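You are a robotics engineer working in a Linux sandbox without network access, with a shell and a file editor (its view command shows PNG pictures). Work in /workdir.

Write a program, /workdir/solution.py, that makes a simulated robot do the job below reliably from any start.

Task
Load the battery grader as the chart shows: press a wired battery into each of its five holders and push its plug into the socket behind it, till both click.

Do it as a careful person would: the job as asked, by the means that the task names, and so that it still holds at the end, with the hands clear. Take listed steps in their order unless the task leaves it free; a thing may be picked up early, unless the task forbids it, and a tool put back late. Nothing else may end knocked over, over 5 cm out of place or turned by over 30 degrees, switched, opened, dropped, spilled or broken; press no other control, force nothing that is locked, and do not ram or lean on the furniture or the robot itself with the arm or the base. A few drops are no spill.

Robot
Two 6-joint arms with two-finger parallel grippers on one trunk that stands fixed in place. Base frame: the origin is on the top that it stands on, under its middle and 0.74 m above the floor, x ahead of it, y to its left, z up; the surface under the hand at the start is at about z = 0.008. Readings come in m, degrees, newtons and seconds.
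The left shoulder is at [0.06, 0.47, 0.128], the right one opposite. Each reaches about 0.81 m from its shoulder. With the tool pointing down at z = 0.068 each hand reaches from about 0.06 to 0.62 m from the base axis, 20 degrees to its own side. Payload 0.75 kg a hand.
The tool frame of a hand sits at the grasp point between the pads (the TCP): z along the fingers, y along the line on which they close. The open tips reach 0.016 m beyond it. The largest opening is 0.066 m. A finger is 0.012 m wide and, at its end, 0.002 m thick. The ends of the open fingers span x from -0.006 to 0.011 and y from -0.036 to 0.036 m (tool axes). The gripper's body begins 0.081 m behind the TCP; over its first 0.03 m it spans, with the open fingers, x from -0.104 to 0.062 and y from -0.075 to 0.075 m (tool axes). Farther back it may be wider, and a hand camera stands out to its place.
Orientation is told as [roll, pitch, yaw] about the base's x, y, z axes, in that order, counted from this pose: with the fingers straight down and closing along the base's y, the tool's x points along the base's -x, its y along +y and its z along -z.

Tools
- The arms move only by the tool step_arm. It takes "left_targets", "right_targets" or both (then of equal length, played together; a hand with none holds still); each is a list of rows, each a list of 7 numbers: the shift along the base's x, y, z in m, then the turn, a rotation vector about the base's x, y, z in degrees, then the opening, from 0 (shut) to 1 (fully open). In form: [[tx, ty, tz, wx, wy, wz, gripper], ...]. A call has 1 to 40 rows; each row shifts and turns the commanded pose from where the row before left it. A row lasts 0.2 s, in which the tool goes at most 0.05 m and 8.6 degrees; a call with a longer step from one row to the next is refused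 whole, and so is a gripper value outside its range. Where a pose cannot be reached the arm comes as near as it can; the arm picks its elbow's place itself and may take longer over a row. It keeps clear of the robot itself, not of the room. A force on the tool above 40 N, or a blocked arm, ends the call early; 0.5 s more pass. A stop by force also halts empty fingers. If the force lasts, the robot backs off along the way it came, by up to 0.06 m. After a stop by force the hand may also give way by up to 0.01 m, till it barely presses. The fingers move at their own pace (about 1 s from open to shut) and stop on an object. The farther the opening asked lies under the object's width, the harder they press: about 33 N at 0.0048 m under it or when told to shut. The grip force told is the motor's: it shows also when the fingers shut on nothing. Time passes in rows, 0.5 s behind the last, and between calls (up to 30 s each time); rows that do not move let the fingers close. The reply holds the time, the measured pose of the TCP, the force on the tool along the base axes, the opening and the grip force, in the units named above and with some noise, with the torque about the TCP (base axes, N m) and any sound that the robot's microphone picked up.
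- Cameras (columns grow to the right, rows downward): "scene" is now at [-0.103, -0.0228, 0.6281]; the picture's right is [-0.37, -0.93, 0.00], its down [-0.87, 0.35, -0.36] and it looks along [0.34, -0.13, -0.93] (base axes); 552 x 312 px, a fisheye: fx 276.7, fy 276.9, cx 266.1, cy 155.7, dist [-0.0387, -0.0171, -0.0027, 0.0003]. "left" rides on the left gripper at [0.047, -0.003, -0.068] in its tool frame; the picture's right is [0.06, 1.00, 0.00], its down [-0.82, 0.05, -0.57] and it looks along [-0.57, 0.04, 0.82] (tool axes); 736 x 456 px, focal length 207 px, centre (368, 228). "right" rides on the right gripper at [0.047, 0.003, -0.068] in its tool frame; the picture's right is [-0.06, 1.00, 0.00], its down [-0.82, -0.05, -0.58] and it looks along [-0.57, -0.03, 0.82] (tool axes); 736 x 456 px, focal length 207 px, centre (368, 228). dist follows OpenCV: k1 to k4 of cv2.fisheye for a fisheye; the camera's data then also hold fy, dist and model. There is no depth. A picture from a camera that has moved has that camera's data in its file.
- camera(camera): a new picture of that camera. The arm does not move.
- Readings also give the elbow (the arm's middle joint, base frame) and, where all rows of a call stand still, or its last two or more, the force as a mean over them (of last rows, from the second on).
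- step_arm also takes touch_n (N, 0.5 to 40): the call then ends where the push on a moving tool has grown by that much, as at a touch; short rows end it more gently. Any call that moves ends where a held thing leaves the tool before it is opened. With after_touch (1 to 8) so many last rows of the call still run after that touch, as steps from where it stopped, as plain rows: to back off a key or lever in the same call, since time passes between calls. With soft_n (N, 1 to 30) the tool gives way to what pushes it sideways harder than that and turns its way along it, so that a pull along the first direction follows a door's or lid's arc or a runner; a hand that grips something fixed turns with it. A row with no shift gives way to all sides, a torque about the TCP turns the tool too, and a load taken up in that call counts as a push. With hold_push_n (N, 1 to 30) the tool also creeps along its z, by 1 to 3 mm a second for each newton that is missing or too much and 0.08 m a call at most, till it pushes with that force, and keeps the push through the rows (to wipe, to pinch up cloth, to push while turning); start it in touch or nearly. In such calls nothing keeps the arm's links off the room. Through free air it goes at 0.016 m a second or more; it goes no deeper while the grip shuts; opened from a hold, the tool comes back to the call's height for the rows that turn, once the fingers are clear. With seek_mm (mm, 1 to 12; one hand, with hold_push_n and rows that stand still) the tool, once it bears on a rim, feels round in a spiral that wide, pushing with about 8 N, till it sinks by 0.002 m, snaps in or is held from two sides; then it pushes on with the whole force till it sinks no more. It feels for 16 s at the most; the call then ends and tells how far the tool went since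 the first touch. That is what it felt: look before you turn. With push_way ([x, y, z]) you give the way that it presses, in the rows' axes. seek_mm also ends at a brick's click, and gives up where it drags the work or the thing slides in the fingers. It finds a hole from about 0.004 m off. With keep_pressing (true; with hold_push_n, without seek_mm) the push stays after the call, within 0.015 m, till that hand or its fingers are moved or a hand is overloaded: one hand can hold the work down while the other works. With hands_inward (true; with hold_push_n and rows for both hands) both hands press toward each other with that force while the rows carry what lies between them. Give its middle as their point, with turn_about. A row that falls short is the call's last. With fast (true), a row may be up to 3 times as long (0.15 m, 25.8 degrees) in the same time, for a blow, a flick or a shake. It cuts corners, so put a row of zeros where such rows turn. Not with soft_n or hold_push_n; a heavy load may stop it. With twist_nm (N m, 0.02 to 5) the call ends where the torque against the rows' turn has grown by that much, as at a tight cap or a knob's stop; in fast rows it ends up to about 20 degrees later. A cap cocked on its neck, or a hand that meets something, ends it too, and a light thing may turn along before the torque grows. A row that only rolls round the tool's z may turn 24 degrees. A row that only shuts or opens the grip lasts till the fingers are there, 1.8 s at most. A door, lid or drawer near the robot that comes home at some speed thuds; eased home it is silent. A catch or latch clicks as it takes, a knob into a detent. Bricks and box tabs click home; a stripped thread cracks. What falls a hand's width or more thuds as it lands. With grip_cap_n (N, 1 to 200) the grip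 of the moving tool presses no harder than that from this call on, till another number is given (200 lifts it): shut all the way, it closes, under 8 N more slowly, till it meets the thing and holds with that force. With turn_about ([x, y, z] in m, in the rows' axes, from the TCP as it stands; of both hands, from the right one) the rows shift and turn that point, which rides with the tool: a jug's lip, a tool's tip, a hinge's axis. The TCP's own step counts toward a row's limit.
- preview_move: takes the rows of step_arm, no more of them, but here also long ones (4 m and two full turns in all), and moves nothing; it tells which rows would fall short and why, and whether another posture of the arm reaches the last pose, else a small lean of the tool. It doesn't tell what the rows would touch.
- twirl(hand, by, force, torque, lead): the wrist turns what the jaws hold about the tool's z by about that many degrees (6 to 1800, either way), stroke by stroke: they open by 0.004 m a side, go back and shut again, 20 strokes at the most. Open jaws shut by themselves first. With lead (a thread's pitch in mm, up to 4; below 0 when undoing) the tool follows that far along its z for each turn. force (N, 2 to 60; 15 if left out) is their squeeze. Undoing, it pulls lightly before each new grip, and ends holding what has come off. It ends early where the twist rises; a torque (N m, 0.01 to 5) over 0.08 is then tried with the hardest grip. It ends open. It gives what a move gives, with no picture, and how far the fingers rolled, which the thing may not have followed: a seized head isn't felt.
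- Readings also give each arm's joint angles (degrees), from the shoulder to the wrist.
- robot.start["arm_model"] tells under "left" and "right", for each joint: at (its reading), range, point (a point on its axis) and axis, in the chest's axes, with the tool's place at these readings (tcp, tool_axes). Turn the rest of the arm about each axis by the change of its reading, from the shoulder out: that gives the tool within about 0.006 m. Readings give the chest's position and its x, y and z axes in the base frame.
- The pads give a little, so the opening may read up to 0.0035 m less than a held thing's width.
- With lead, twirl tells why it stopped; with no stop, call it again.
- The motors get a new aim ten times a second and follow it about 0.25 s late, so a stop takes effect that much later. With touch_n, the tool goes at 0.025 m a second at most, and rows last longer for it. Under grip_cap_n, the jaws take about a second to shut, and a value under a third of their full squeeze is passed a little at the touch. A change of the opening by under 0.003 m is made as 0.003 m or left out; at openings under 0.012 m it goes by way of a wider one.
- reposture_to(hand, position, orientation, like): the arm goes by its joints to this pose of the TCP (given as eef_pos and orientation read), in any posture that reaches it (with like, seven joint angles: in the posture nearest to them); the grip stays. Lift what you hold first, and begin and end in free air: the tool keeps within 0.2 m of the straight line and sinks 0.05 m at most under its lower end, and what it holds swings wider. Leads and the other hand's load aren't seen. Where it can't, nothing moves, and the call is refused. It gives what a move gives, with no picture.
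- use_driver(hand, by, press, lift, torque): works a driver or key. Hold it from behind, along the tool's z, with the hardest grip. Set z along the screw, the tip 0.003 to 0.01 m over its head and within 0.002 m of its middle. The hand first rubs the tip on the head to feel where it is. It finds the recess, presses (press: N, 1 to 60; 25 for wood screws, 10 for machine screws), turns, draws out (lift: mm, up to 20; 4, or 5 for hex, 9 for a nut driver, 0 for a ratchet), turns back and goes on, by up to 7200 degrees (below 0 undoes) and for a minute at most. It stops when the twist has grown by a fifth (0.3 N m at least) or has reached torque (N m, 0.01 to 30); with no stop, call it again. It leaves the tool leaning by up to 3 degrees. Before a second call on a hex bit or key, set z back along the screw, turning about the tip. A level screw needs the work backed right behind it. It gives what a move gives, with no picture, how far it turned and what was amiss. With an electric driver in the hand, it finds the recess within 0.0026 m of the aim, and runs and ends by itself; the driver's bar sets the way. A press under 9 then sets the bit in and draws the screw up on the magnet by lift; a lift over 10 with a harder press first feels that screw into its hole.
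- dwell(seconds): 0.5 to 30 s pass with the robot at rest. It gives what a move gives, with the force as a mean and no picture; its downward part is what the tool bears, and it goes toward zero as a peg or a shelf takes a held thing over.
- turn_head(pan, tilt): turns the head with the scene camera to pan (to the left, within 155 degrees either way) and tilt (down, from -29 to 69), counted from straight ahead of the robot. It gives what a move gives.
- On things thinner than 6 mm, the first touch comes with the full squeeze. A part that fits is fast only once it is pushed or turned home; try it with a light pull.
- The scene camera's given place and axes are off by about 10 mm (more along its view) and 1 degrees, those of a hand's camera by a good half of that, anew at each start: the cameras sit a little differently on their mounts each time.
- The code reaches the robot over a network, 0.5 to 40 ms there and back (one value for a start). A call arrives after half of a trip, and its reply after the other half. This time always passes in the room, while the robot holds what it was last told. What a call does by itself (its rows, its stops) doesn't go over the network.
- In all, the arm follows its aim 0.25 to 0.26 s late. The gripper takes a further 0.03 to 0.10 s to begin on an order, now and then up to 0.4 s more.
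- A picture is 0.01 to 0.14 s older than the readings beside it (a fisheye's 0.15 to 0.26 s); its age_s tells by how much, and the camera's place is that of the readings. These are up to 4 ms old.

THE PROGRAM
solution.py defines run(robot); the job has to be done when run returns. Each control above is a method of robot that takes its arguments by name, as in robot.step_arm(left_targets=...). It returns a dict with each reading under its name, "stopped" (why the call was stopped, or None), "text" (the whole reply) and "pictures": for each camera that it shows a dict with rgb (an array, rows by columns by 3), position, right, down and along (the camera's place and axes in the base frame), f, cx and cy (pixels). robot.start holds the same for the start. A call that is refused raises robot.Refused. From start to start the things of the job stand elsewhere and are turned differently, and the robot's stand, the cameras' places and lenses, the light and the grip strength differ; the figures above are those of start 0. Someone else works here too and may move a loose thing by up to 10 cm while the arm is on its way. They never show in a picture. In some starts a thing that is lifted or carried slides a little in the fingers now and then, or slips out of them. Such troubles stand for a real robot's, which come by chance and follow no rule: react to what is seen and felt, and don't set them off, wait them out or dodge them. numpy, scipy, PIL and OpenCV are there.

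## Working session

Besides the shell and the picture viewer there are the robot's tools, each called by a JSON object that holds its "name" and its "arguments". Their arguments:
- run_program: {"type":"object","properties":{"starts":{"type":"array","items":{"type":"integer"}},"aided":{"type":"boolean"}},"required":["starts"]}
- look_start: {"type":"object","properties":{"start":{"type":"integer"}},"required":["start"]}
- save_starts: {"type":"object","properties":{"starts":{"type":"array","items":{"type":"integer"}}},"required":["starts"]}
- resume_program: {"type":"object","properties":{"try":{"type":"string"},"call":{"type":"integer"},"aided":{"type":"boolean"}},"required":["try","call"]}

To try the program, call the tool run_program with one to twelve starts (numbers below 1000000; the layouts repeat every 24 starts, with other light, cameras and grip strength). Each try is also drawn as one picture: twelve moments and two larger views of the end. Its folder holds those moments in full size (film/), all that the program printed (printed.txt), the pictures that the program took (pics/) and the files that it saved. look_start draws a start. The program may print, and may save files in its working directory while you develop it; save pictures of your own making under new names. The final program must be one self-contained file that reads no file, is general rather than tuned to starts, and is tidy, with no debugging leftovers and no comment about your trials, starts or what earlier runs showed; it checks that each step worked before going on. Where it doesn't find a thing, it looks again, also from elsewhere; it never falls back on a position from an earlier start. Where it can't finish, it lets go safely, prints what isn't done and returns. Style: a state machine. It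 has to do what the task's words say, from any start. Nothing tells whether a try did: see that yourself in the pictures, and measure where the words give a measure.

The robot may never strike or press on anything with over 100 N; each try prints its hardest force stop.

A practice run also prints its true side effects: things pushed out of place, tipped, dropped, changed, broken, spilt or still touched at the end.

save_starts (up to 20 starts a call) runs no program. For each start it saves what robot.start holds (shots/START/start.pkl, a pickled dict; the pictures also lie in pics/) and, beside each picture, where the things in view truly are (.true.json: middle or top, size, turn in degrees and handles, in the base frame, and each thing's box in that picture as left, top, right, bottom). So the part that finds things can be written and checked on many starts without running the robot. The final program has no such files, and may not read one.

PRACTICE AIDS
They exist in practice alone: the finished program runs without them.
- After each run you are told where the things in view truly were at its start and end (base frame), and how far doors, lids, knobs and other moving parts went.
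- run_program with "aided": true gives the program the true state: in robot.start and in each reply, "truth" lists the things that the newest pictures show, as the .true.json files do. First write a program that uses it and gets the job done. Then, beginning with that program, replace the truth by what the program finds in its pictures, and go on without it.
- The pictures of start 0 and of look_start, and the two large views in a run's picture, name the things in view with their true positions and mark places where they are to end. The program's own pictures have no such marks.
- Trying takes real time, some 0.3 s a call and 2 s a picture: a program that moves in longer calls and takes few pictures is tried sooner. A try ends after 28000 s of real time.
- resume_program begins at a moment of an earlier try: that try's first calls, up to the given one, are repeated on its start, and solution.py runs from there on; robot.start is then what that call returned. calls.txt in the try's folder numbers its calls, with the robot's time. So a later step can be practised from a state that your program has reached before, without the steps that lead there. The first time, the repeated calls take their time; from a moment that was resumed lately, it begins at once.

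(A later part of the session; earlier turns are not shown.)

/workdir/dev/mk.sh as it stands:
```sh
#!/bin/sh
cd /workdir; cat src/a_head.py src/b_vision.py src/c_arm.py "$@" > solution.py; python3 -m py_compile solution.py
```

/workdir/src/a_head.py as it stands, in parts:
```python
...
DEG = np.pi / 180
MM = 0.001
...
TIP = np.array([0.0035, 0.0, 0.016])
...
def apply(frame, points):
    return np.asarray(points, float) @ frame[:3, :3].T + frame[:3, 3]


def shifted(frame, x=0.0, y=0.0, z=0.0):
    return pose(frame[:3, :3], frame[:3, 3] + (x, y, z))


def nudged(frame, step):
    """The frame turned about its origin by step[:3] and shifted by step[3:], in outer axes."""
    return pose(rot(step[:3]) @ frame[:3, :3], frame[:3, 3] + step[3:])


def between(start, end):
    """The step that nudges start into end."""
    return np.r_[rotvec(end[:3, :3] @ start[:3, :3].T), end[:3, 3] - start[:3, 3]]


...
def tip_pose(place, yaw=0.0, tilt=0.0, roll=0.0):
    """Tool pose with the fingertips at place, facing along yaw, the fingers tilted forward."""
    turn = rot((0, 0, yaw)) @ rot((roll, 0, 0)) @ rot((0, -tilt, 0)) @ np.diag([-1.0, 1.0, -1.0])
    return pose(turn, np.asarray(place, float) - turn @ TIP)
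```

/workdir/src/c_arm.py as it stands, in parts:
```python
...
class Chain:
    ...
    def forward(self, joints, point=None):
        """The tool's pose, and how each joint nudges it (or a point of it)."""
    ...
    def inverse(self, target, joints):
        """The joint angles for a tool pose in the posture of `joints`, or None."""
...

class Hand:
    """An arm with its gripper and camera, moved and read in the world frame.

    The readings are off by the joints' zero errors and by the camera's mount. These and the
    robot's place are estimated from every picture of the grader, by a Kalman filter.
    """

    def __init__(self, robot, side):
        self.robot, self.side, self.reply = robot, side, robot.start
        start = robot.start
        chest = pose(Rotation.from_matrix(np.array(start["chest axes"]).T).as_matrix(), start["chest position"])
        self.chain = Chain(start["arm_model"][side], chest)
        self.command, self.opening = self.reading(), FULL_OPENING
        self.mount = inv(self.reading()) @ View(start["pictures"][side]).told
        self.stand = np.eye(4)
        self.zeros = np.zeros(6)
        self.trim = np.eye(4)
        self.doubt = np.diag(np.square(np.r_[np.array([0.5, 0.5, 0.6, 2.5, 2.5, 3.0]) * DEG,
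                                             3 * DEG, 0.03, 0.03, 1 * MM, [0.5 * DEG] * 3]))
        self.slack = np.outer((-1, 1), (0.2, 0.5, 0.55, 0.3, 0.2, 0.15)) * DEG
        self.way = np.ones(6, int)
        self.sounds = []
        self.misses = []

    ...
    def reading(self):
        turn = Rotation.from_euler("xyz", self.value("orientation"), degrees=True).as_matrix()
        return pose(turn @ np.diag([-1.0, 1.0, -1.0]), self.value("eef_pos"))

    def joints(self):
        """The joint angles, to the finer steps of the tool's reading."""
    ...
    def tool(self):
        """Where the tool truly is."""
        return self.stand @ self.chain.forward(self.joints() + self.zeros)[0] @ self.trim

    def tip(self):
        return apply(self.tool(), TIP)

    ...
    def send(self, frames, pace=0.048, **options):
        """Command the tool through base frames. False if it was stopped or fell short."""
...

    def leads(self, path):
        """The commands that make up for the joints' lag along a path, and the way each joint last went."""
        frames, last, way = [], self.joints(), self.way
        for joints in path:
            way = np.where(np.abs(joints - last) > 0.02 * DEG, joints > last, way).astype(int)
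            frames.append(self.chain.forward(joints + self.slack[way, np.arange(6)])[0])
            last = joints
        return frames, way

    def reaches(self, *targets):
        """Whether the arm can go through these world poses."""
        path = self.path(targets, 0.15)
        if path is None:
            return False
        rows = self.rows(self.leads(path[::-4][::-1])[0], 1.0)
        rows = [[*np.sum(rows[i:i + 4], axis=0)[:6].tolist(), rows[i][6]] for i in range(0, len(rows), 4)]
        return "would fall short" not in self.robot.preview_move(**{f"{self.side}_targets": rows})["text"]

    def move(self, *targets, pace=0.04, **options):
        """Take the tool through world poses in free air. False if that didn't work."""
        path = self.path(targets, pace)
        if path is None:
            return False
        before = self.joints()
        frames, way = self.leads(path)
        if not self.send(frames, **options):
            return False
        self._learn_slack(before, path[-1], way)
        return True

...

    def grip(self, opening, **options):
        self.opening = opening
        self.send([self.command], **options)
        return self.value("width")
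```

View /tmp/m.png

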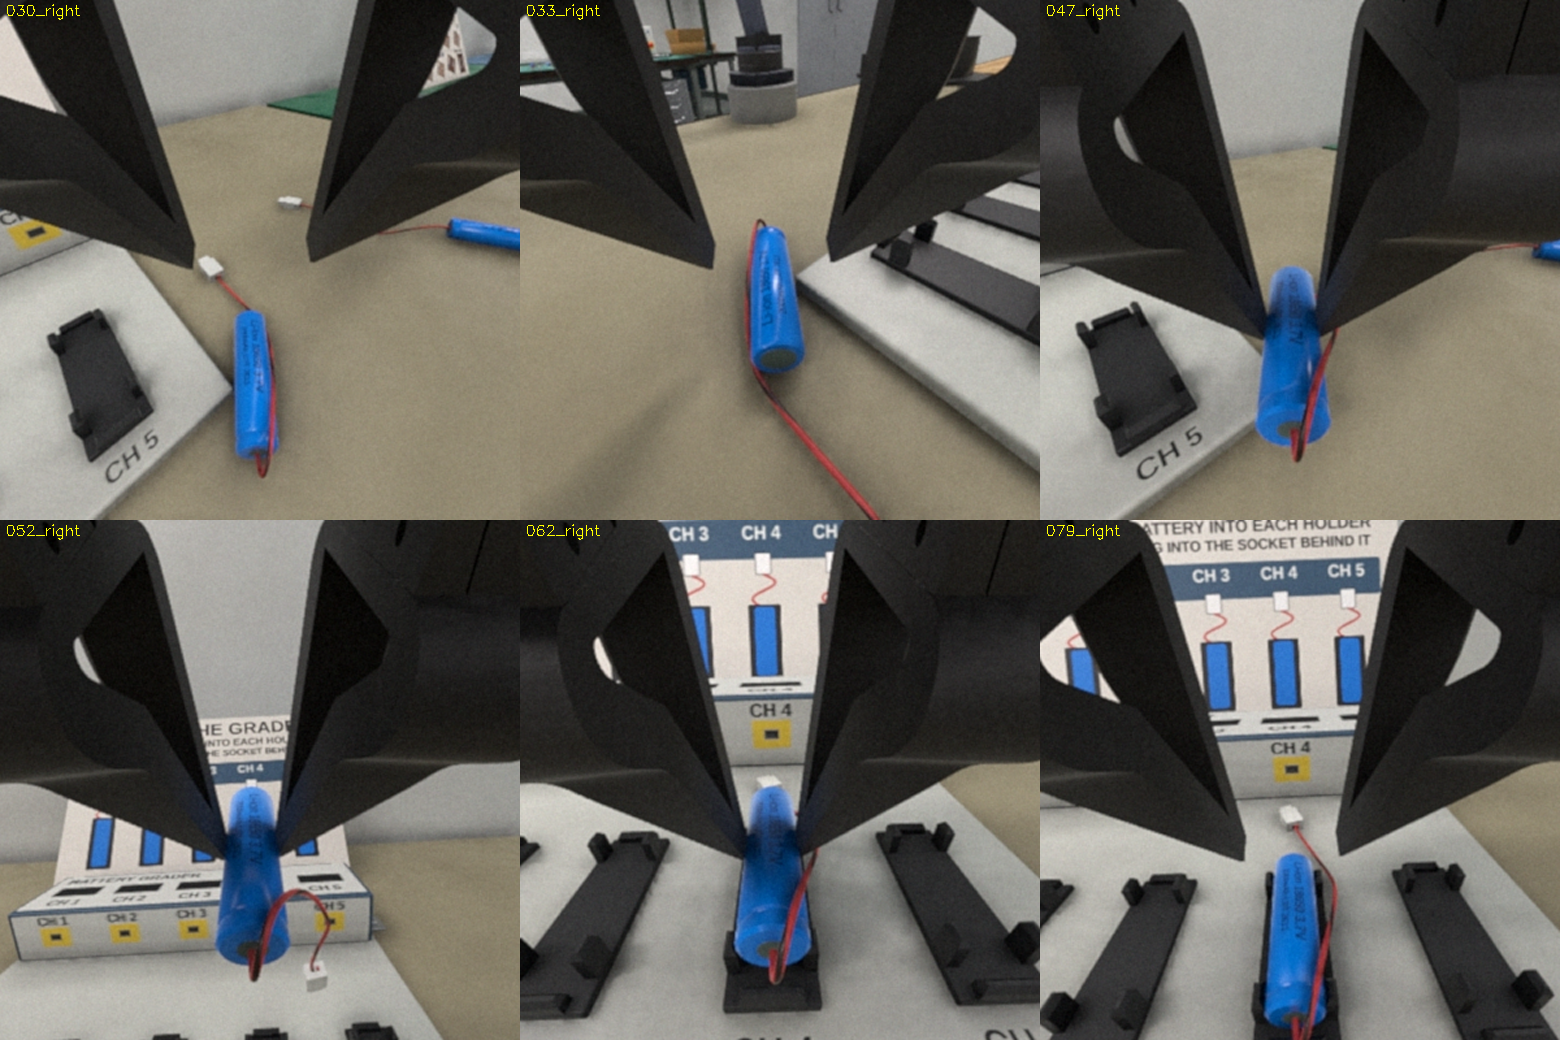

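```bash
cd /workdir && cat dev/e4.py; cut -c1-200 runs/008_start3/printed.txt | head -100
```

```text
def run(robot):
    np.set_printoptions(suppress=True,precision=2,linewidth=190,floatmode='fixed',sign=' ')
    for side in ('left','right'):
        h=Hand(robot,side); sg=1 if side=='left' else -1
        h.send([np.r_[0,0,0,0,0,0.004]]*6,touch_n=0.5); show(h)
        h.send([np.zeros(6)]*2); show(h)
        for T in (tip_pose((0.2,sg*0.3,0.06)),tip_pose((0.33,sg*0.07,0.08)),tip_pose((0.40,sg*0.02,0.08),0,0.6)):
            h.move(T); q0=h.command_joints.copy(); print(side,q0/DEG)
            for a in (2,2.5,2.6,2.7,2.8,2.9,3.0,0,-0.5,-0.6,-0.7,-0.8,-0.8,2):
                before=h.joints(); h.send(h.steps_to([h.chain.forward(q0+a*DEG*np.array([1,1,-1,1,1,1]))[0]],0.01))
                print('%4.1f'%a,'moved',(h.joints()-before)/DEG,'lag',(h.command_joints-h.joints())/DEG)
        h.move(tip_pose((0.2,sg*0.3,0.2)))
 left tip [ 0.30  0.18  0.24] rot [ 0.80  0.91 -0.24] F [ 0.60  0.40  0.30] w 0.0659 g 0.0 t 0.9 ["stopped in row 2 (left hand): the force on the tool changed by as much as was asked; the commanded po
 left tip [ 0.30  0.18  0.24] rot [ 0.78  0.84 -0.25] F [-0.10 -0.80 -0.10] w 0.0659 g 0.2 t 1.9 []
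left [ 49.88 -17.83 139.25  -0.26  58.32  50.07]
 2.0 moved [ 1.54  1.23 -0.44  1.53  0.94  2.23] lag [-0.41  1.39 -1.07  0.51 -0.07 -0.74]
 2.5 moved [ 0.59  0.62 -0.52  0.38  0.43  0.50] lag [-0.50  1.27 -1.04  0.63 -0.00 -0.74]
 2.6 moved [-0.05  0.07 -0.14  0.52  0.21 -0.20] lag [-0.35  1.30 -1.01  0.21 -0.11 -0.43]
 2.7 moved [ 0.02  0.03 -0.03 -0.01  0.07  0.01] lag [-0.27  1.37 -1.08  0.32 -0.08 -0.35]
 2.8 moved [ 0.01  0.04  0.03  0.00 -0.06  0.00] lag [-0.18  1.43 -1.21  0.42  0.08 -0.25]
 2.9 moved [-0.04  0.41 -0.39  0.17  0.53 -0.01] lag [-0.05  1.12 -0.92  0.34 -0.35 -0.14]
 3.0 moved [ 0.23  0.00 -0.03  0.03  0.03  0.21] lag [-0.18  1.22 -0.99  0.42 -0.28 -0.25]
 0.0 moved [-2.56 -2.39  1.78 -2.42 -2.48 -2.62] lag [-0.61  0.60  0.24 -0.16 -0.80 -0.63]
-0.5 moved [-0.45 -0.84  0.93 -0.55 -0.92 -0.68] lag [-0.67  0.94 -0.20 -0.11 -0.39 -0.45]
-0.6 moved [-0.23 -0.06  0.04 -0.02  0.01 -0.21] lag [-0.53  0.90 -0.13 -0.19 -0.50 -0.34]
-0.7 moved [-0.19 -0.14  0.10  0.00 -0.08 -0.20] lag [-0.45  0.93 -0.13 -0.29 -0.52 -0.24]
-0.8 moved [-0.25 -0.13  0.20 -0.25 -0.10 -0.21] lag [-0.30  0.96 -0.23 -0.14 -0.51 -0.13]
-0.8 moved [ 0.01 -0.09  0.04 -0.26 -0.04  0.12] lag [-0.31  1.06 -0.27  0.12 -0.48 -0.26]
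 2.0 moved [ 2.69  2.71 -1.83  2.66  2.16  2.56] lag [-0.20  1.15 -1.24  0.25  0.16 -0.01]
left [55.94 28.13 75.34 -0.26 76.86 55.89]
 2.0 moved [ 1.97  2.25 -2.41  1.49  2.11  2.25] lag [ 0.12  0.84 -2.09  0.55  1.07 -0.15]
 2.5 moved [ 0.62  0.64 -0.59  0.39  0.44  0.56] lag [ 0.00  0.70 -2.00  0.66  1.13 -0.21]
 2.6 moved [ 0.03  0.34 -0.51  0.37  0.69  0.02] lag [ 0.08  0.46 -1.59  0.39  0.54 -0.13]
 2.7 moved [ 0.14  0.07 -0.10  0.05 -0.04  0.06] lag [ 0.04  0.49 -1.58  0.44  0.69 -0.09]
 2.8 moved [ 0.17  0.02 -0.03 -0.03 -0.10  0.14] lag [-0.03  0.57 -1.65  0.57  0.88 -0.13]
 2.9 moved [ 0.02 -0.00  0.00  0.01  0.00  0.01] lag [ 0.05  0.67 -1.75  0.66  0.98 -0.04]
 3.0 moved [ 0.06  0.28 -0.06  0.33  0.26 -0.01] lag [ 0.08  0.50 -1.79  0.43  0.82  0.07]
 0.0 moved [-2.78 -1.74  2.46 -2.60 -3.14 -2.81] lag [-0.14 -0.77 -1.25  0.03  0.96 -0.12]
-0.5 moved [-0.40 -0.40  0.26 -0.30 -0.28 -0.36] lag [-0.24 -0.87 -1.01 -0.17  0.74 -0.26]
-0.6 moved [-0.02 -0.06  0.19 -0.39 -0.10 -0.01] lag [-0.32 -0.91 -1.11  0.12  0.74 -0.35]
-0.7 moved [ 0.01 -0.23  0.23 -0.22 -0.41 -0.01] lag [-0.43 -0.78 -1.24  0.24  1.05 -0.44]
-0.8 moved [-0.16 -0.10  0.05  0.03 -0.04 -0.13] lag [-0.37 -0.78 -1.19  0.11  0.98 -0.40]
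-0.8 moved [-0.00 -0.05  0.00 -0.04  0.01  0.01] lag [-0.37 -0.73 -1.19  0.15  0.97 -0.41]
 2.0 moved [ 2.44  1.25 -1.88  2.44  2.72  2.40] lag [-0.01  0.82 -2.11  0.52  1.06 -0.01]
left [ 64.14  33.49  73.29 -35.45  61.26  78.05]
 2.0 moved [ 2.14  2.39 -1.38  1.19  1.91  1.94] lag [-0.07  0.85 -2.68  0.76  1.06 -0.28]
 2.5 moved [ 0.39  0.72 -0.63  0.57  0.55  0.56] lag [ 0.05  0.62 -2.55  0.69  1.01 -0.34]
 2.6 moved [ 0.09  0.06 -0.20  0.01  0.17  0.00] lag [ 0.06  0.66 -2.45  0.77  0.95 -0.25]
 2.7 moved [ 0.10  0.07 -0.07 -0.00  0.08  0.13] lag [ 0.06  0.69 -2.48  0.87  0.97 -0.28]
 2.8 moved [ 0.04  0.11 -0.12  0.15  0.16  0.07] lag [ 0.12  0.68 -2.46  0.82  0.90 -0.25]
 2.9 moved [ 0.11  0.14 -0.10  0.00  0.03  0.11] lag [ 0.10  0.64 -2.47  0.92  0.97 -0.26]
 3.0 moved [ 0.10  0.20 -0.16  0.06  0.13  0.18] lag [ 0.11  0.54 -2.41  0.96  0.94 -0.34]
 0.0 moved [-2.63 -1.47  1.69 -2.31 -2.82 -2.77] lag [-0.26 -0.99 -1.10  0.27  0.77 -0.57]
-0.5 moved [-0.51 -0.21  0.13 -0.25 -0.17 -0.90] lag [-0.25 -1.28 -0.73  0.02  0.44 -0.17]
-0.6 moved [-0.02 -0.29  0.21 -0.36 -0.12 -0.15] lag [-0.33 -1.09 -0.84  0.28  0.46 -0.12]
-0.7 moved [-0.12 -0.00  0.03 -0.00 -0.02  0.04] lag [-0.31 -1.19 -0.77  0.19  0.37 -0.26]
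-0.8 moved [-0.10  0.01  0.00 -0.00 -0.01  0.00] lag [-0.31 -1.30 -0.67  0.09  0.28 -0.36]
-0.8 moved [-0.03  0.00 -0.00  0.01 -0.01 -0.01] lag [-0.28 -1.30 -0.67  0.08  0.29 -0.35]
 2.0 moved [ 2.40  0.84 -1.15  2.07  2.03  2.84] lag [ 0.12  0.67 -2.32  0.81  1.06 -0.39]
 right tip [ 0.27 -0.09  0.27] rot [-1.08  0.81  0.61] F [ 0.80  1.20  0.50] w 0.0659 g 0.0 t 46.4 ["stopped in row 2 (right hand): the force on the tool changed by as much as was asked; the commanded
 right tip [ 0.27 -0.09  0.27] rot [-1.04  0.79  0.61] F [ 1.10  2.60  2.10] w 0.0659 g 0.1 t 47.3 []
right [ 49.54 -17.82 139.23  -0.26  58.31  49.47]
 2.0 moved [ 1.55  1.25 -0.92  1.68  1.48  1.61] lag [ 0.47  2.16 -1.19  0.05 -0.80  0.48]
 2.5 moved [ 0.42  0.47 -0.55  0.32  0.64  0.73] lag [ 0.55  2.19 -1.14  0.24 -0.94  0.25]
 2.6 moved [ 0.10  0.20 -0.18  0.20  0.06  0.10] lag [ 0.55  2.09 -1.06  0.14 -0.90  0.25]
 2.7 moved [ 0.03  0.10 -0.18  0.12 -0.03 -0.01] lag [ 0.62  2.09 -0.98  0.12 -0.76  0.36]
 2.8 moved [ 0.29  0.10 -0.02 -0.00  0.02  0.09] lag [ 0.43  2.09 -1.06  0.22 -0.69  0.37]
 2.9 moved [ 0.08  0.58 -0.29  0.28  0.28  0.11] lag [ 0.46  1.60 -0.87  0.04 -0.86  0.35]
 3.0 moved [ 0.04  0.02 -0.04  0.10 -0.10 -0.00] lag [ 0.52  1.68 -0.93  0.04 -0.66  0.46]
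 0.0 moved [-2.32 -2.72  2.29 -2.53 -2.57 -2.63] lag [-0.16  1.40 -0.22 -0.44 -1.09  0.09]
-0.5 moved [-0.15 -0.74  0.64 -0.87 -0.45 -0.01] lag [-0.52  1.64 -0.35 -0.07 -1.15 -0.41]
-0.6 moved [-0.37 -0.15  0.11 -0.05 -0.04 -0.07] lag [-0.24  1.69 -0.37 -0.12 -1.21 -0.43]
-0.7 moved [-0.18  0.00 -0.00  0.01 -0.00 -0.20] lag [-0.16  1.59 -0.26 -0.23 -1.30 -0.34]
-0.8 moved [-0.19 -0.01  0.01  0.03 -0.21 -0.20] lag [-0.07  1.50 -0.17 -0.36 -1.20 -0.23]
-0.8 moved [ 0.00  0.00  0.00  0.00  0.00  0.00] lag [-0.07  1.50 -0.17 -0.36 -1.20 -0.23]
 2.0 moved [ 2.19  2.16 -1.87  2.40  2.36  2.00] lag [ 0.54  2.14 -1.10  0.04 -0.76  0.57]
right [55.94 28.16 75.30 -0.27 76.87 55.89]
 2.0 moved [ 2.17  2.10 -1.77  1.78  1.32  2.32] lag [ 0.53  1.43 -2.64 -0.08  0.97  0.38]
 2.5 moved [ 0.72  0.31 -0.24  0.21  0.31  0.68] lag [ 0.31  1.63 -2.91  0.21  1.16  0.19]
 2.6 moved [ 0.05  0.12 -0.16  0.07  0.20  0.12] lag [ 0.35  1.61 -2.85  0.25  1.06  0.18]
 2.7 moved [ 0.09  0.41 -0.37  0.10  0.11 -0.02] lag [ 0.36  1.30 -2.58  0.24  1.04  0.29]
 2.8 moved [ 0.26  0.09 -0.11  0.00  0.10  0.23] lag [ 0.20  1.31 -2.58  0.34  1.05  0.17]
 2.9 moved [ 0.04 -0.01 -0.01  0.01 -0.03  0.07] lag [ 0.26  1.41 -2.67  0.44  1.18  0.20]
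 3.0 moved [ 0.10  0.41 -0.39  0.08  0.30  0.09] lag [ 0.26  1.10 -2.37  0.45  0.98  0.21]
 0.0 moved [-2.64 -1.80  2.13 -2.30 -2.50 -2.59] lag [-0.09 -0.10 -1.50 -0.24  0.48 -0.21]
-0.5 moved [-0.41 -0.30  0.18 -0.56 -0.22 -0.18] lag [-0.18 -0.30 -1.17 -0.18  0.20 -0.52]
-0.6 moved [-0.01 -0.01  0.01 -0.00  0.01 -0.00] lag [-0.27 -0.40 -1.09 -0.28  0.09 -0.62]
-0.7 moved [-0.21 -0.48  0.60 -0.22 -0.89 -0.62] lag [-0.16 -0.01 -1.59 -0.16  0.88 -0.10]
-0.8 moved [-0.11  0.02  0.01 -0.11  0.17  0.01] lag [-0.15 -0.13 -1.50 -0.15  0.61 -0.20]
-0.8 moved [-0.01  0.00 -0.01 -0.00 -0.00 -0.00] lag [-0.14 -0.13 -1.49 -0.15  0.61 -0.20]
 2.0 moved [ 2.38  1.72 -2.47  2.50  2.83  2.33] lag [ 0.28  0.94 -1.81  0.15  0.58  0.27]
right [ 64.14  33.50  73.23 -35.45  61.28  78.03]
 2.0 moved [ 1.99  1.91 -1.34  1.37  1.50  1.80] lag [ 0.36  1.23 -2.43  0.37  1.06  0.31]
 2.5 moved [ 0.43  0.65 -0.69  0.75  0.69  0.50] lag [ 0.43  1.08 -2.24  0.12  0.87  0.31]
 2.6 moved [ 0.10  0.02  0.02  0.05 -0.01  0.18] lag [ 0.43  1.16 -2.36  0.17  0.98  0.22]
 2.7 moved [ 0.23  0.01 -0.00  0.01 -0.09  0.29] lag [ 0.30  1.25 -2.46  0.26  1.17  0.04]
 2.8 moved [ 0.05  0.07 -0.03  0.11  0.28  0.01] lag [ 0.35  1.28 -2.53  0.25  0.99  0.13]
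 2.9 moved [ 0.07  0.19 -0.01  0.00 -0.00 -0.01] lag [ 0.38  1.19 -2.61  0.35  1.10  0.24]
 3.0 moved [ 0.17  0.04 -0.00  0.03  0.04  0.22] lag [ 0.31  1.26 -2.71  0.42  1.16  0.13]
 0.0 moved [-2.72 -1.06  1.41 -2.35 -2.36 -2.73] lag [ 0.03 -0.68 -1.12 -0.23  0.51 -0.14]
-0.5 moved [-0.23 -0.47  0.45 -0.61 -0.37 -0.21] lag [-0.24 -0.71 -1.08 -0.12  0.38 -0.43]
-0.6 moved [-0.07 -0.03  0.03  0.01 -0.02 -0.17] lag [-0.27 -0.78 -1.01 -0.22  0.30 -0.36]
-0.7 moved [-0.13 -0.25  0.39 -0.00 -0.59 -0.10] lag [-0.24 -0.64 -1.30 -0.32  0.79 -0.36]
-0.8 moved [-0.15 -0.26  0.27  0.03 -0.25 -0.17] lag [-0.19 -0.47 -1.47 -0.45  0.95 -0.29]
-0.8 moved [-0.02 -0.02  0.07 -0.01 -0.09  0.01] lag [-0.17 -0.45 -1.55 -0.44  1.03 -0.30]
 2.0 moved [ 2.22  1.00 -1.42  2.03  2.48  2.26] lag [ 0.40  1.34 -2.93  0.33  1.35  0.24]
```

```bash
cd /workdir && cat > dev/e7.py <<'E'
def run(robot):
    np.set_printoptions(suppress=True,precision=2,linewidth=190,floatmode='fixed',sign=' ')
    h=Hand(robot,'left'); T=tip_pose((0.40,0.08,0.10),0,0.5)
    h.move(T)
    def call(rows,tag,**k):
        b=h.reading(); qb=h.joints()
        h.reply=robot.step_arm(left_targets=[[*map(float,r),1.0] for r in rows],**k)
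        for r in rows: h.command=nudged(h.command,np.r_[np.array(r[3:])*DEG,r[:3]])
        m=between(b,h.reading()); l=between(h.reading(),h.command)
        print(tag,'moved',m[3:]/MM,m[:3]/DEG,'lag',l[3:]/MM,l[:3]/DEG,'jlag',(h.chain.inverse(h.command,h.joints())-h.joints())/DEG, h.reply['time_s'])
    Z=[0]*6
    for i in range(8): call([Z],'zero')
    for i in range(3): call([Z]*10,'zero10')
    for i in range(6): call([[1e-5*(-1)**i,0,0,0,0,0]],'tiny')
    call([[0,0,0.02,0,0,0]],'up'); call([[-0.02,0,0,0,0,0]],'back'); call([[0.01,0,0,0,0,0]],'fw')
    for i in range(14): call([[0.001,0,0,0,0,0]],'1mm')
    for i in range(10): call([[0.001,0,0,0,0,0],Z,Z],'1mm+2')
    for i in range(10): call([[0.0002,0,0,0,0,0]]*5,'5x.2')
E
dev/mk.sh dev/x_common.py dev/e7.py
```

```text
(no output)
```

{"name": "run_program", "arguments": {"starts": [1]}}

```text
start 1: the program ran to its end; ended at 58 s after 55 calls; force stops 0; side effects: none; picture: runs/011_start1/film.png
truly, at the start (base frame, m): red battery lead middle [0.389, 0.429, 0.003]; wired battery middle [0.289, 0.429, 0.009], turned -94.0 degrees; white lead plug middle [0.468, 0.416, 0.004], turned -94.0 degrees; red battery lead middle [0.316, 0.286, 0.003]; wired battery middle [0.22, 0.314, 0.009], turned -101.0 degrees; white lead plug middle [0.396, 0.279, 0.004], turned -101.0 degrees; red battery lead middle [0.411, 0.225, 0.003]; wired battery middle [0.312, 0.21, 0.009], turned -86.0 degrees; white lead plug middle [0.491, 0.223, 0.004], turned -86.0 degrees; red battery lead middle [0.284, -0.231, 0.008]; wired battery middle [0.274, -0.221, 0.009], turned 53.0 degrees; white lead plug middle [0.359, -0.251, 0.004], turned -95.0 degrees; red battery lead middle [0.306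, -0.394, 0.003]; wired battery middle [0.22, -0.444, 0.009], turned -65.0 degrees; white lead plug middle [0.382, -0.368, 0.004], turned -65.0 degrees; loading chart middle [0.656, -0.015, 0.133], turned -89.0 degrees
truly, at the end (base frame, m): red battery lead middle [0.389, 0.429, 0.003]; wired battery middle [0.289, 0.429, 0.009], turned -94.0 degrees; red battery lead middle [0.316, 0.286, 0.003]; wired battery middle [0.22, 0.314, 0.009], turned -101.0 degrees; white lead plug middle [0.396, 0.279, 0.004], turned -101.0 degrees; red battery lead middle [0.411, 0.225, 0.003]; wired battery middle [0.312, 0.21, 0.009], turned -86.0 degrees; white lead plug middle [0.491, 0.223, 0.004], turned -86.0 degrees; red battery lead middle [0.284, -0.231, 0.008]; wired battery middle [0.274, -0.221, 0.009], turned 53.0 degrees; white lead plug middle [0.359, -0.251, 0.004], turned -95.0 degrees; red battery lead middle [0.306, -0.394, 0.003]; wired battery middle [0.22, -0.444, 0.009], turned -65.0 degrees; white lead plug middle [0.382, -0.368, 0.004], turned -65.0 degrees; loading chart middle [0.656, -0.015, 0.133], turned -89.0 degrees
  0.20  0.48] jlag [-0.50  0.61 -1.42  0.56  0.37 -0.43] 35.1
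1mm+2 moved [ 1.00 -0.40  0.40] [ 0.00  0.00  0.00] lag [ 4.88 -1.51  1.60] [-0.42  0.20  0.48] jlag [-0.51  0.61 -1.35  0.52  0.36 -0.37] 36.3
1mm+2 moved [ 1.80  0.20 -0.60] [ 0.00  0.10  0.10] lag [ 4.08 -1.71  2.20] [-0.42  0.10  0.38] jlag [-0.41  0.50 -1.28  0.51  0.38 -0.40] 37.4
1mm+2 moved [ 0.90  0.00  0.10] [ 0.00  0.00  0.00] lag [ 4.18 -1.71  2.10] [-0.42  0.10  0.38] jlag [-0.42  0.51 -1.28  0.51  0.36 -0.36] 38.5
1mm+2 moved [ 1.00 -0.20  0.10] [ 0.00  0.00  0.00] lag [ 4.18 -1.51  2.00] [-0.42  0.10  0.38] jlag [-0.42  0.50 -1.24  0.48  0.36 -0.37] 39.7
1mm+2 moved [ 1.80  0.30 -0.20] [ 0.00  0.00  0.00] lag [ 3.38 -1.81  2.20] [-0.42  0.10  0.38] jlag [-0.33  0.45 -1.21  0.49  0.40 -0.30] 40.8
1mm+2 moved [ 0.90 -0.10  0.00] [ 0.00  0.00  0.00] lag [ 3.48 -1.71  2.20] [-0.42  0.10  0.38] jlag [-0.33  0.47 -1.23  0.47  0.43 -0.32] 41.9
1mm+2 moved [ 0.00  0.00  0.00] [ 0.00  0.00  0.00] lag [ 4.48 -1.71  2.20] [-0.42  0.10  0.38] jlag [-0.44  0.57 -1.40  0.51  0.44 -0.45] 43.0
5x.2 moved [ 1.20  0.10 -0.30] [ 0.00  0.00  0.00] lag [ 4.28 -1.81  2.50] [-0.42  0.10  0.38] jlag [-0.42  0.54 -1.41  0.53  0.46 -0.47] 44.6
5x.2 moved [ 1.00 -1.00  0.50] [-0.09 -0.10 -0.05] lag [ 4.28 -0.81  2.00] [-0.33  0.20  0.43] jlag [-0.46  0.49 -1.24  0.48  0.47 -0.37] 46.1
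5x.2 moved [ 0.50  0.10 -0.10] [ 0.00  0.00  0.00] lag [ 4.78 -0.91  2.10] [-0.33  0.20  0.43] jlag [-0.51  0.53 -1.33  0.52  0.47 -0.48] 47.6
5x.2 moved [ 1.40  1.40 -0.10] [ 0.09  0.10  0.05] lag [ 4.38 -2.31  2.20] [-0.42  0.10  0.38] jlag [-0.38  0.64 -1.51  0.49  0.47 -0.34] 49.2
5x.2 moved [ 1.10 -0.40 -0.40] [-0.00 -0.00 -0.10] lag [ 4.28 -1.91  2.60] [-0.42  0.10  0.48] jlag [-0.39  0.56 -1.46  0.48  0.51 -0.32] 50.7
5x.2 moved [ 0.40 -0.70  0.20] [ 0.00  0.00  0.00] lag [ 4.88 -1.21  2.40] [-0.42  0.10  0.48] jlag [-0.49  0.56 -1.43  0.49  0.50 -0.38] 52.2
5x.2 moved [ 0.40  0.80 -0.10] [ 0.00  0.00  0.00] lag [ 5.48 -2.01  2.50] [-0.42  0.10  0.48] jlag [-0.50  0.70 -1.66  0.53  0.51 -0.48] 53.8
5x.2 moved [ 1.40  0.00 -0.20] [ 0.00  0.00  0.10] lag [ 5.08 -2.01  2.70] [-0.42  0.10  0.38] jlag [-0.47  0.65 -1.62  0.54  0.52 -0.48] 55.3
5x.2 moved [ 0.80 -0.70 -0.10] [-0.00 -0.00 -0.10] lag [ 5.28 -1.31  2.80] [-0.42  0.10  0.48] jlag [-0.52  0.60 -1.55  0.51  0.55 -0.46] 56.8
5x.2 moved [ 1.70  0.40 -0.10] [ 0.00  0.00  0.10] lag [ 4.58 -1.71  2.90] [-0.42  0.10  0.38] jlag [-0.44  0.57 -1.54  0.55  0.57 -0.50] 58.3
```

```bash
cd /workdir && cat runs/011_start1/printed.txt
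```

```text
zero moved [ 2.10 -0.20 -1.70] [ 0.07 -0.70 -0.05] lag [-0.52 -1.61 -3.10] [-0.07  0.40  0.47] jlag [ 0.05  0.54 -0.37  0.35  0.13  0.37] 2.3
zero moved [ 0.00  0.00 -0.10] [ 0.00  0.00  0.00] lag [-0.52 -1.61 -3.00] [-0.07  0.40  0.47] jlag [ 0.05  0.53 -0.38  0.35  0.13  0.37] 3.0
zero moved [ 0.00  0.00  0.00] [ 0.00  0.00  0.00] lag [-0.52 -1.61 -3.00] [-0.07  0.40  0.47] jlag [ 0.05  0.53 -0.38  0.35  0.13  0.37] 3.8
zero moved [ 0.00  0.00  0.00] [ 0.00  0.00  0.00] lag [-0.52 -1.61 -3.00] [-0.07  0.40  0.47] jlag [ 0.05  0.53 -0.38  0.35  0.13  0.37] 4.5
zero moved [ 0.00  0.00  0.00] [ 0.00  0.00  0.00] lag [-0.52 -1.61 -3.00] [-0.07  0.40  0.47] jlag [ 0.05  0.53 -0.38  0.35  0.13  0.37] 5.2
zero moved [ 0.00  0.00  0.00] [ 0.00  0.00  0.00] lag [-0.52 -1.61 -3.00] [-0.07  0.40  0.47] jlag [ 0.05  0.53 -0.38  0.35  0.13  0.37] 5.9
zero moved [ 0.00  0.00  0.00] [ 0.00  0.00  0.00] lag [-0.52 -1.61 -3.00] [-0.07  0.40  0.47] jlag [ 0.05  0.53 -0.38  0.35  0.13  0.37] 6.7
zero moved [ 0.00  0.00  0.00] [ 0.00  0.00  0.00] lag [-0.52 -1.61 -3.00] [-0.07  0.40  0.47] jlag [ 0.05  0.53 -0.38  0.35  0.13  0.37] 7.4
zero10 moved [ 0.00  0.00  0.00] [ 0.00  0.00  0.00] lag [-0.52 -1.61 -3.00] [-0.07  0.40  0.47] jlag [ 0.05  0.53 -0.38  0.35  0.13  0.37] 9.9
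zero10 moved [ 0.00  0.00 -0.10] [ 0.00  0.00  0.00] lag [-0.52 -1.61 -2.90] [-0.07  0.40  0.47] jlag [ 0.05  0.52 -0.38  0.35  0.14  0.37] 12.4
zero10 moved [ 0.00  0.00  0.00] [ 0.00  0.00  0.00] lag [-0.52 -1.61 -2.90] [-0.07  0.40  0.47] jlag [ 0.05  0.52 -0.38  0.35  0.14  0.37] 15.0
tiny moved [ 0.00  0.00  0.00] [ 0.00  0.00  0.00] lag [-0.51 -1.61 -2.90] [-0.07  0.40  0.47] jlag [ 0.05  0.52 -0.38  0.35  0.14  0.36] 15.7
tiny moved [ 0.00  0.00  0.00] [ 0.00  0.00  0.00] lag [-0.52 -1.61 -2.90] [-0.07  0.40  0.47] jlag [ 0.05  0.52 -0.38  0.35  0.14  0.37] 16.4
tiny moved [ 0.00  0.00  0.00] [ 0.00  0.00  0.00] lag [-0.51 -1.61 -2.90] [-0.07  0.40  0.47] jlag [ 0.05  0.52 -0.38  0.35  0.14  0.36] 17.2
tiny moved [ 0.00  0.00  0.00] [ 0.00  0.00  0.00] lag [-0.52 -1.61 -2.90] [-0.07  0.40  0.47] jlag [ 0.05  0.52 -0.38  0.35  0.14  0.37] 17.9
tiny moved [ 0.00  0.00  0.00] [ 0.00  0.00  0.00] lag [-0.51 -1.61 -2.90] [-0.07  0.40  0.47] jlag [ 0.05  0.52 -0.38  0.35  0.14  0.36] 18.6
tiny moved [ 0.00  0.00  0.00] [ 0.00  0.00  0.00] lag [-0.52 -1.61 -2.90] [-0.07  0.40  0.47] jlag [ 0.05  0.52 -0.38  0.35  0.14  0.37] 19.4
up moved [-1.50  2.80  4.50] [ 1.34  0.77  0.31] lag [ 0.98 -4.41 12.60] [-1.40 -0.38  0.16] jlag [ 0.04 -0.64 -1.37  0.55  0.55 -0.28] 20.1
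back moved [-18.80  -3.50   4.10] [-0.45 -0.19 -0.34] lag [-0.22 -0.91  8.50] [-0.96 -0.19  0.50] jlag [ 0.00 -0.74 -0.49  0.35  0.45  0.23] 20.8
fw moved [ 5.60  1.20  3.50] [-0.18 -0.19  0.01] lag [ 4.18 -2.11  5.00] [-0.78  0.01  0.49] jlag [-0.45  0.19 -1.32  0.59  0.34 -0.36] 21.6
1mm moved [ 0.50 -0.40  0.80] [-0.09 -0.10  0.05] lag [ 4.68 -1.71  4.20] [-0.69  0.11  0.44] jlag [-0.53  0.29 -1.33  0.61  0.35 -0.44] 22.3
1mm moved [ 1.20  0.50  0.60] [ 0.00  0.00  0.00] lag [ 4.48 -2.21  3.60] [-0.69  0.11  0.44] jlag [-0.49  0.38 -1.36  0.63  0.30 -0.44] 23.0
1mm moved [ 1.20 -0.60  1.30] [-0.18 -0.10 -0.10] lag [ 4.28 -1.61  2.30] [-0.51  0.20  0.53] jlag [-0.49  0.46 -1.26  0.60  0.35 -0.36] 23.7
1mm moved [ 1.20  1.00  0.00] [-0.00 -0.00  0.10] lag [ 4.08 -2.61  2.30] [-0.51  0.20  0.43] jlag [-0.41  0.57 -1.42  0.62  0.36 -0.40] 24.5
1mm moved [ 0.10 -0.20  0.40] [ 0.00  0.00  0.00] lag [ 4.98 -2.41  1.90] [-0.51  0.20  0.43] jlag [-0.52  0.66 -1.49  0.63  0.33 -0.46] 25.2
1mm moved [ 1.40 -0.20  0.80] [-0.09  0.00  0.05] lag [ 4.58 -2.21  1.10] [-0.42  0.20  0.38] jlag [-0.47  0.69 -1.39  0.58  0.32 -0.46] 25.9
1mm moved [ 1.40 -0.20 -0.20] [ 0.00  0.00  0.00] lag [ 4.18 -2.01  1.30] [-0.42  0.20  0.38] jlag [-0.45  0.60 -1.29  0.58  0.31 -0.42] 26.6
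1mm moved [ 0.30 -0.40 -0.80] [ 0.00  0.00  0.00] lag [ 4.88 -1.61  2.10] [-0.42  0.20  0.38] jlag [-0.55  0.55 -1.35  0.62  0.34 -0.56] 27.4
1mm moved [ 1.20  0.10  0.10] [ 0.00  0.00  0.00] lag [ 4.68 -1.71  2.00] [-0.42  0.20  0.38] jlag [-0.50  0.56 -1.35  0.57  0.36 -0.49] 28.1
1mm moved [ 1.50 -0.10  0.00] [ 0.00  0.00  0.00] lag [ 4.18 -1.61  2.00] [-0.42  0.20  0.38] jlag [-0.46  0.52 -1.29  0.59  0.38 -0.44] 28.8
1mm moved [ 1.20  0.20  0.20] [ 0.00  0.00  0.00] lag [ 3.98 -1.81  1.80] [-0.42  0.20  0.38] jlag [-0.42  0.54 -1.28  0.56  0.37 -0.43] 29.6
1mm moved [ 1.10 -0.20  0.00] [ 0.00  0.00  0.00] lag [ 3.88 -1.61  1.80] [-0.42  0.20  0.38] jlag [-0.42  0.51 -1.24  0.56  0.37 -0.39] 30.3
1mm moved [ 0.90 -0.30  0.40] [-0.00 -0.00 -0.10] lag [ 3.98 -1.31  1.40] [-0.42  0.20  0.48] jlag [-0.44  0.52 -1.17  0.52  0.35 -0.30] 31.0
1mm moved [ 0.80  0.00 -0.90] [ 0.00  0.00  0.10] lag [ 4.18 -1.31  2.30] [-0.42  0.20  0.38] jlag [-0.46  0.42 -1.19  0.52  0.34 -0.39] 31.8
1mm+2 moved [ 0.00  0.00  0.10] [ 0.00  0.00  0.00] lag [ 5.18 -1.31  2.20] [-0.42  0.20  0.38] jlag [-0.56  0.53 -1.34  0.56  0.34 -0.52] 32.9
1mm+2 moved [ 1.80 -0.10  0.40] [-0.00 -0.00 -0.10] lag [ 4.38 -1.21  1.80] [-0.42  0.20  0.48] jlag [-0.49  0.50 -1.22  0.54  0.35 -0.39] 34.0
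1mm+2 moved [ 0.50  0.70 -0.20] [ 0.00  0.00  0.00] lag [ 4.88 -1.91  2.00] [-0.42  0.20  0.48] jlag [-0.50  0.61 -1.42  0.56  0.37 -0.43] 35.1
1mm+2 moved [ 1.00 -0.40  0.40] [ 0.00  0.00  0.00] lag [ 4.88 -1.51  1.60] [-0.42  0.20  0.48] jlag [-0.51  0.61 -1.35  0.52  0.36 -0.37] 36.3
1mm+2 moved [ 1.80  0.20 -0.60] [ 0.00  0.10  0.10] lag [ 4.08 -1.71  2.20] [-0.42  0.10  0.38] jlag [-0.41  0.50 -1.28  0.51  0.38 -0.40] 37.4
1mm+2 moved [ 0.90  0.00  0.10] [ 0.00  0.00  0.00] lag [ 4.18 -1.71  2.10] [-0.42  0.10  0.38] jlag [-0.42  0.51 -1.28  0.51  0.36 -0.36] 38.5
1mm+2 moved [ 1.00 -0.20  0.10] [ 0.00  0.00  0.00] lag [ 4.18 -1.51  2.00] [-0.42  0.10  0.38] jlag [-0.42  0.50 -1.24  0.48  0.36 -0.37] 39.7
1mm+2 moved [ 1.80  0.30 -0.20] [ 0.00  0.00  0.00] lag [ 3.38 -1.81  2.20] [-0.42  0.10  0.38] jlag [-0.33  0.45 -1.21  0.49  0.40 -0.30] 40.8
1mm+2 moved [ 0.90 -0.10  0.00] [ 0.00  0.00  0.00] lag [ 3.48 -1.71  2.20] [-0.42  0.10  0.38] jlag [-0.33  0.47 -1.23  0.47  0.43 -0.32] 41.9
1mm+2 moved [ 0.00  0.00  0.00] [ 0.00  0.00  0.00] lag [ 4.48 -1.71  2.20] [-0.42  0.10  0.38] jlag [-0.44  0.57 -1.40  0.51  0.44 -0.45] 43.0
5x.2 moved [ 1.20  0.10 -0.30] [ 0.00  0.00  0.00] lag [ 4.28 -1.81  2.50] [-0.42  0.10  0.38] jlag [-0.42  0.54 -1.41  0.53  0.46 -0.47] 44.6
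5x.2 moved [ 1.00 -1.00  0.50] [-0.09 -0.10 -0.05] lag [ 4.28 -0.81  2.00] [-0.33  0.20  0.43] jlag [-0.46  0.49 -1.24  0.48  0.47 -0.37] 46.1
5x.2 moved [ 0.50  0.10 -0.10] [ 0.00  0.00  0.00] lag [ 4.78 -0.91  2.10] [-0.33  0.20  0.43] jlag [-0.51  0.53 -1.33  0.52  0.47 -0.48] 47.6
5x.2 moved [ 1.40  1.40 -0.10] [ 0.09  0.10  0.05] lag [ 4.38 -2.31  2.20] [-0.42  0.10  0.38] jlag [-0.38  0.64 -1.51  0.49  0.47 -0.34] 49.2
5x.2 moved [ 1.10 -0.40 -0.40] [-0.00 -0.00 -0.10] lag [ 4.28 -1.91  2.60] [-0.42  0.10  0.48] jlag [-0.39  0.56 -1.46  0.48  0.51 -0.32] 50.7
5x.2 moved [ 0.40 -0.70  0.20] [ 0.00  0.00  0.00] lag [ 4.88 -1.21  2.40] [-0.42  0.10  0.48] jlag [-0.49  0.56 -1.43  0.49  0.50 -0.38] 52.2
5x.2 moved [ 0.40  0.80 -0.10] [ 0.00  0.00  0.00] lag [ 5.48 -2.01  2.50] [-0.42  0.10  0.48] jlag [-0.50  0.70 -1.66  0.53  0.51 -0.48] 53.8
5x.2 moved [ 1.40  0.00 -0.20] [ 0.00  0.00  0.10] lag [ 5.08 -2.01  2.70] [-0.42  0.10  0.38] jlag [-0.47  0.65 -1.62  0.54  0.52 -0.48] 55.3
5x.2 moved [ 0.80 -0.70 -0.10] [-0.00 -0.00 -0.10] lag [ 5.28 -1.31  2.80] [-0.42  0.10  0.48] jlag [-0.52  0.60 -1.55  0.51  0.55 -0.46] 56.8
5x.2 moved [ 1.70  0.40 -0.10] [ 0.00  0.00  0.10] lag [ 4.58 -1.71  2.90] [-0.42  0.10  0.38] jlag [-0.44  0.57 -1.54  0.55  0.57 -0.50] 58.3
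```

```bash
cd /workdir && python3 - <<'E'
s=open('src/c_arm.py').read()
a=s.index('    def leads(self, path):')
b=s.index('    def reaches(')
s=s[:a]+s[b:]
s=s.replace("self.leads(path[::-4][::-1])[0]","[self.chain.forward(joints)[0] for joints in path]")
a=s.index('    def move(self')
b=s.index('    def grip(')
s=s[:a]+'''    def follow(self, path, push=np.zeros(6), **options):
        """Take the joints along a path, leading each by its lag and by `push`, and come to rest."""
        before = last = self.joints()
        frames, way = [], np.zeros(6)
        for joints in path:
            way = np.where(np.abs(joints - last) > 0.02 * DEG, np.sign(joints - last), way)
            aim = joints + self.slack.lead(way) + push
            frames.append(self.chain.forward(aim)[0])
            last = joints
        if not self.send(frames + frames[-1:] * (1 if len(path) == 1 else 2), **options):
            return False
        if not push.any():
            now = self.joints()
            self.slack.learn(aim - now, now - before if len(path) == 1 else way, np.abs(now - before).max())
        return True

    def move(self, *targets, pace=0.04, **options):
        """Take the tool through world poses in free air. False if that didn't work."""
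        path = self.path(targets, pace)
        return path is not None and self.follow(path, **options)

    def settle(self, target, tolerance=0.6 * MM, tries=6):
        """Move to a world pose and correct until the fingertips are there. False if they aren't near."""
        for _ in range(tries):
            if not self.move(target, pace=0.015):
                return False
            miss = np.linalg.norm(self.tip() - apply(target, TIP))
            self.misses.append(miss)
            if miss < tolerance:
                break
        return miss < 3 * tolerance

'''+s[b:]
s=s.replace('''        self.slack = np.outer((-1, 1), (0.2, 0.5, 0.55, 0.3, 0.2, 0.15)) * DEG
        self.way = np.ones(6, int)
''','''        self.slack = Slack()
''')
s=s.replace('''class Hand:''','''class Slack:
    """How far each joint rests behind its aim: its sag, plus or minus its friction. A Kalman filter."""

    def __init__(self):
        self.state = np.c_[np.zeros(6), (0.25, 0.6, 0.5, 0.3, 0.15, 0.15)] * DEG
        self.doubt = np.tile(np.diag(np.square((1.0 * DEG, 0.2 * DEG))), (6, 1, 1))

    def lead(self, way):
        return self.state[:, 0] + way * self.state[:, 1]

    def learn(self, lag, moved, travel):
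        """Take in the lag after a move in free air; `travel` is the largest turn of a joint."""
        self.doubt += np.diag(np.square((0.02 * DEG + 0.05 * travel, 0.01 * DEG + 0.005 * min(travel, 0.4))))
        for joint, (sag, friction) in enumerate(self.state):
            stuck = abs(moved[joint]) < 0.025 * DEG
            slope = np.array([1, np.sign(lag[joint] - sag if stuck else moved[joint])])
            surprise = lag[joint] + stuck * slope[1] * 0.1 * DEG - slope @ (sag, friction)
            if stuck and surprise * slope[1] < 0:
                continue
            spread = self.doubt[joint] @ slope
            gain = spread / (slope @ spread + (0.09 * DEG) ** 2)
            self.state[joint] += gain * surprise
            self.doubt[joint] -= np.outer(gain, spread)
        self.state[:, 1] = np.clip(self.state[:, 1], 0.05 * DEG, 1.3 * DEG)


class Hand:''')
open('src/c_arm.py','w').write(s)
E
cat > dev/e8.py <<'E'
def run(robot):
    np.set_printoptions(suppress=True,precision=2,linewidth=190,floatmode='fixed',sign=' ')
    for side,sg in (('left',1),('right',-1)):
        h=Hand(robot,side)
        for T in (tip_pose((0.2,sg*0.3,0.03),0.3,0.2),tip_pose((0.33,sg*0.07,0.07),0,0.3),tip_pose((0.40,sg*0.02,0.11),0,0.55),tip_pose((0.2,sg*0.42,0.03),-0.3,0.1)):
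            h.move(shifted(T,z=0.1)); h.move(shifted(T,z=0.02))
            for U in (T,shifted(T,y=0.003,x=-0.002)):
                h.misses=[]; h.settle(U,0.1*MM,7); print(side,np.array(h.misses)/MM,between(h.tool(),U)[:3]/DEG)
            print('   ',h.slack.state.T[0]/DEG,h.slack.state.T[1]/DEG)
            h.move(shifted(T,z=0.1))
        h.move(tip_pose((0.28,sg*0.47,0.2)))
E
dev/mk.sh dev/x_common.py dev/e8.py
```

```text
(no output)
```

{"name": "run_program", "arguments": {"starts": [1]}}

```text
start 1: the program ran to its end; ended at 143 s after 126 calls; force stops 0; side effects: none; picture: runs/012_start1/film.png
truly, at the start (base frame, m): red battery lead middle [0.389, 0.429, 0.003]; wired battery middle [0.289, 0.429, 0.009], turned -94.0 degrees; white lead plug middle [0.468, 0.416, 0.004], turned -94.0 degrees; red battery lead middle [0.316, 0.286, 0.003]; wired battery middle [0.22, 0.314, 0.009], turned -101.0 degrees; white lead plug middle [0.396, 0.279, 0.004], turned -101.0 degrees; red battery lead middle [0.411, 0.225, 0.003]; wired battery middle [0.312, 0.21, 0.009], turned -86.0 degrees; white lead plug middle [0.491, 0.223, 0.004], turned -86.0 degrees; red battery lead middle [0.284, -0.231, 0.008]; wired battery middle [0.274, -0.221, 0.009], turned 53.0 degrees; white lead plug middle [0.359, -0.251, 0.004], turned -95.0 degrees; red battery lead middle [0.306, -0.394, 0.003]; wired battery middle [0.22, -0.444, 0.009], turned -65.0 degrees; white lead plug middle [0.382, -0.368, 0.004], turned -65.0 degrees; loading chart middle [0.656, -0.015, 0.133], turned -89.0 degrees
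truly, at the end (base frame, m): red battery lead middle [0.389, 0.429, 0.003]; wired battery middle [0.289, 0.429, 0.009], turned -94.0 degrees; red battery lead middle [0.316, 0.286, 0.003]; wired battery middle [0.22, 0.314, 0.009], turned -101.0 degrees; white lead plug middle [0.396, 0.279, 0.004], turned -101.0 degrees; red battery lead middle [0.411, 0.225, 0.003]; wired battery middle [0.312, 0.21, 0.009], turned -86.0 degrees; white lead plug middle [0.491, 0.223, 0.004], turned -86.0 degrees; red battery lead middle [0.284, -0.231, 0.008]; wired battery middle [0.274, -0.221, 0.009], turned 53.0 degrees; white lead plug middle [0.359, -0.251, 0.004], turned -95.0 degrees; red battery lead middle [0.306, -0.394, 0.003]; wired battery middle [0.22, -0.444, 0.009], turned -65.0 degrees; white lead plug middle [0.382, -0.368, 0.004], turned -65.0 degrees
left [ 1.23  2.19  1.99  0.72  0.74  0.95  1.04] [ 0.13  0.16  0.31]
left [ 0.75  1.31  0.50  0.50  0.89  1.29  1.15] [ 0.13 -0.05  0.11]
    [-0.85  1.50 -0.47  0.79 -1.04 -0.85] [ 0.08  0.24  0.36  0.06  0.08  0.26]
left [ 0.51  1.57  1.56  0.61  0.28  0.28  1.60] [-0.40  0.10 -0.22]
left [ 3.91  2.23  2.36  1.71  1.33  1.68  0.69] [ 0.07 -0.20  0.03]
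    [-0.03 -0.20 -0.74  0.36  0.22 -0.15] [ 0.15  0.48  0.26  0.09  0.05  0.17]
left [ 6.39  2.39  1.15  1.53  2.91  2.22  2.22] [ 0.53  0.04 -0.29]
left [ 1.09  1.85  0.80  2.49  2.24  0.79  0.58] [ 0.11 -0.13 -0.16]
    [-0.01 -0.39 -0.88  0.36  0.50 -0.01] [ 0.31  0.50  0.19  0.05  0.05  0.12]
left [ 2.98  0.88  0.74  0.61  0.42  2.18  0.95] [ 0.07  0.07  0.01]
left [ 0.93  1.67  0.54  1.49  0.67  0.21  0.52] [ 0.15 -0.17 -0.36]
    [ 1.04  1.84  0.01 -1.14 -1.68  1.91] [ 0.12  0.27  0.34  0.06  0.05  0.05]
right [ 1.19  0.71  3.87  1.93  1.52  0.47  0.40] [ 0.06  0.09 -0.27]
right [ 2.44  1.02  1.07  0.77  0.96  0.24  0.34] [ 0.00 -0.06 -0.02]
    [ 0.30  2.20 -0.80 -0.69 -0.96  0.99] [ 0.18  0.25  0.34  0.10  0.07  0.16]
right [ 1.88  1.42  1.06  1.23  1.20  1.03  1.05] [ 0.08 -0.06 -0.18]
right [ 1.00  0.53  0.77  2.61  2.15  1.65  0.34] [ 0.02 -0.17  0.11]
    [-0.08  0.41 -1.33  0.25  0.60 -0.20] [ 0.34  0.44  0.26  0.08  0.08  0.11]
right [ 2.60  0.88  1.58  0.33  1.30  0.65  0.71] [ 0.01 -0.02 -0.07]
right [ 0.98  1.37  1.19  0.85  2.35  2.67  1.56] [ 0.11  0.10  0.00]
    [-0.17  0.13 -1.67  0.31  0.68 -0.28] [ 0.36  0.63  0.28  0.06  0.05  0.10]
right [] [ 0.04 -0.86 -0.86]
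right [] [ 0.04 -0.90 -0.87]
    [ 0.49  2.46  0.18 -0.56 -2.33  1.31] [ 0.38  0.66  0.27  0.08  0.06  0.18]
```

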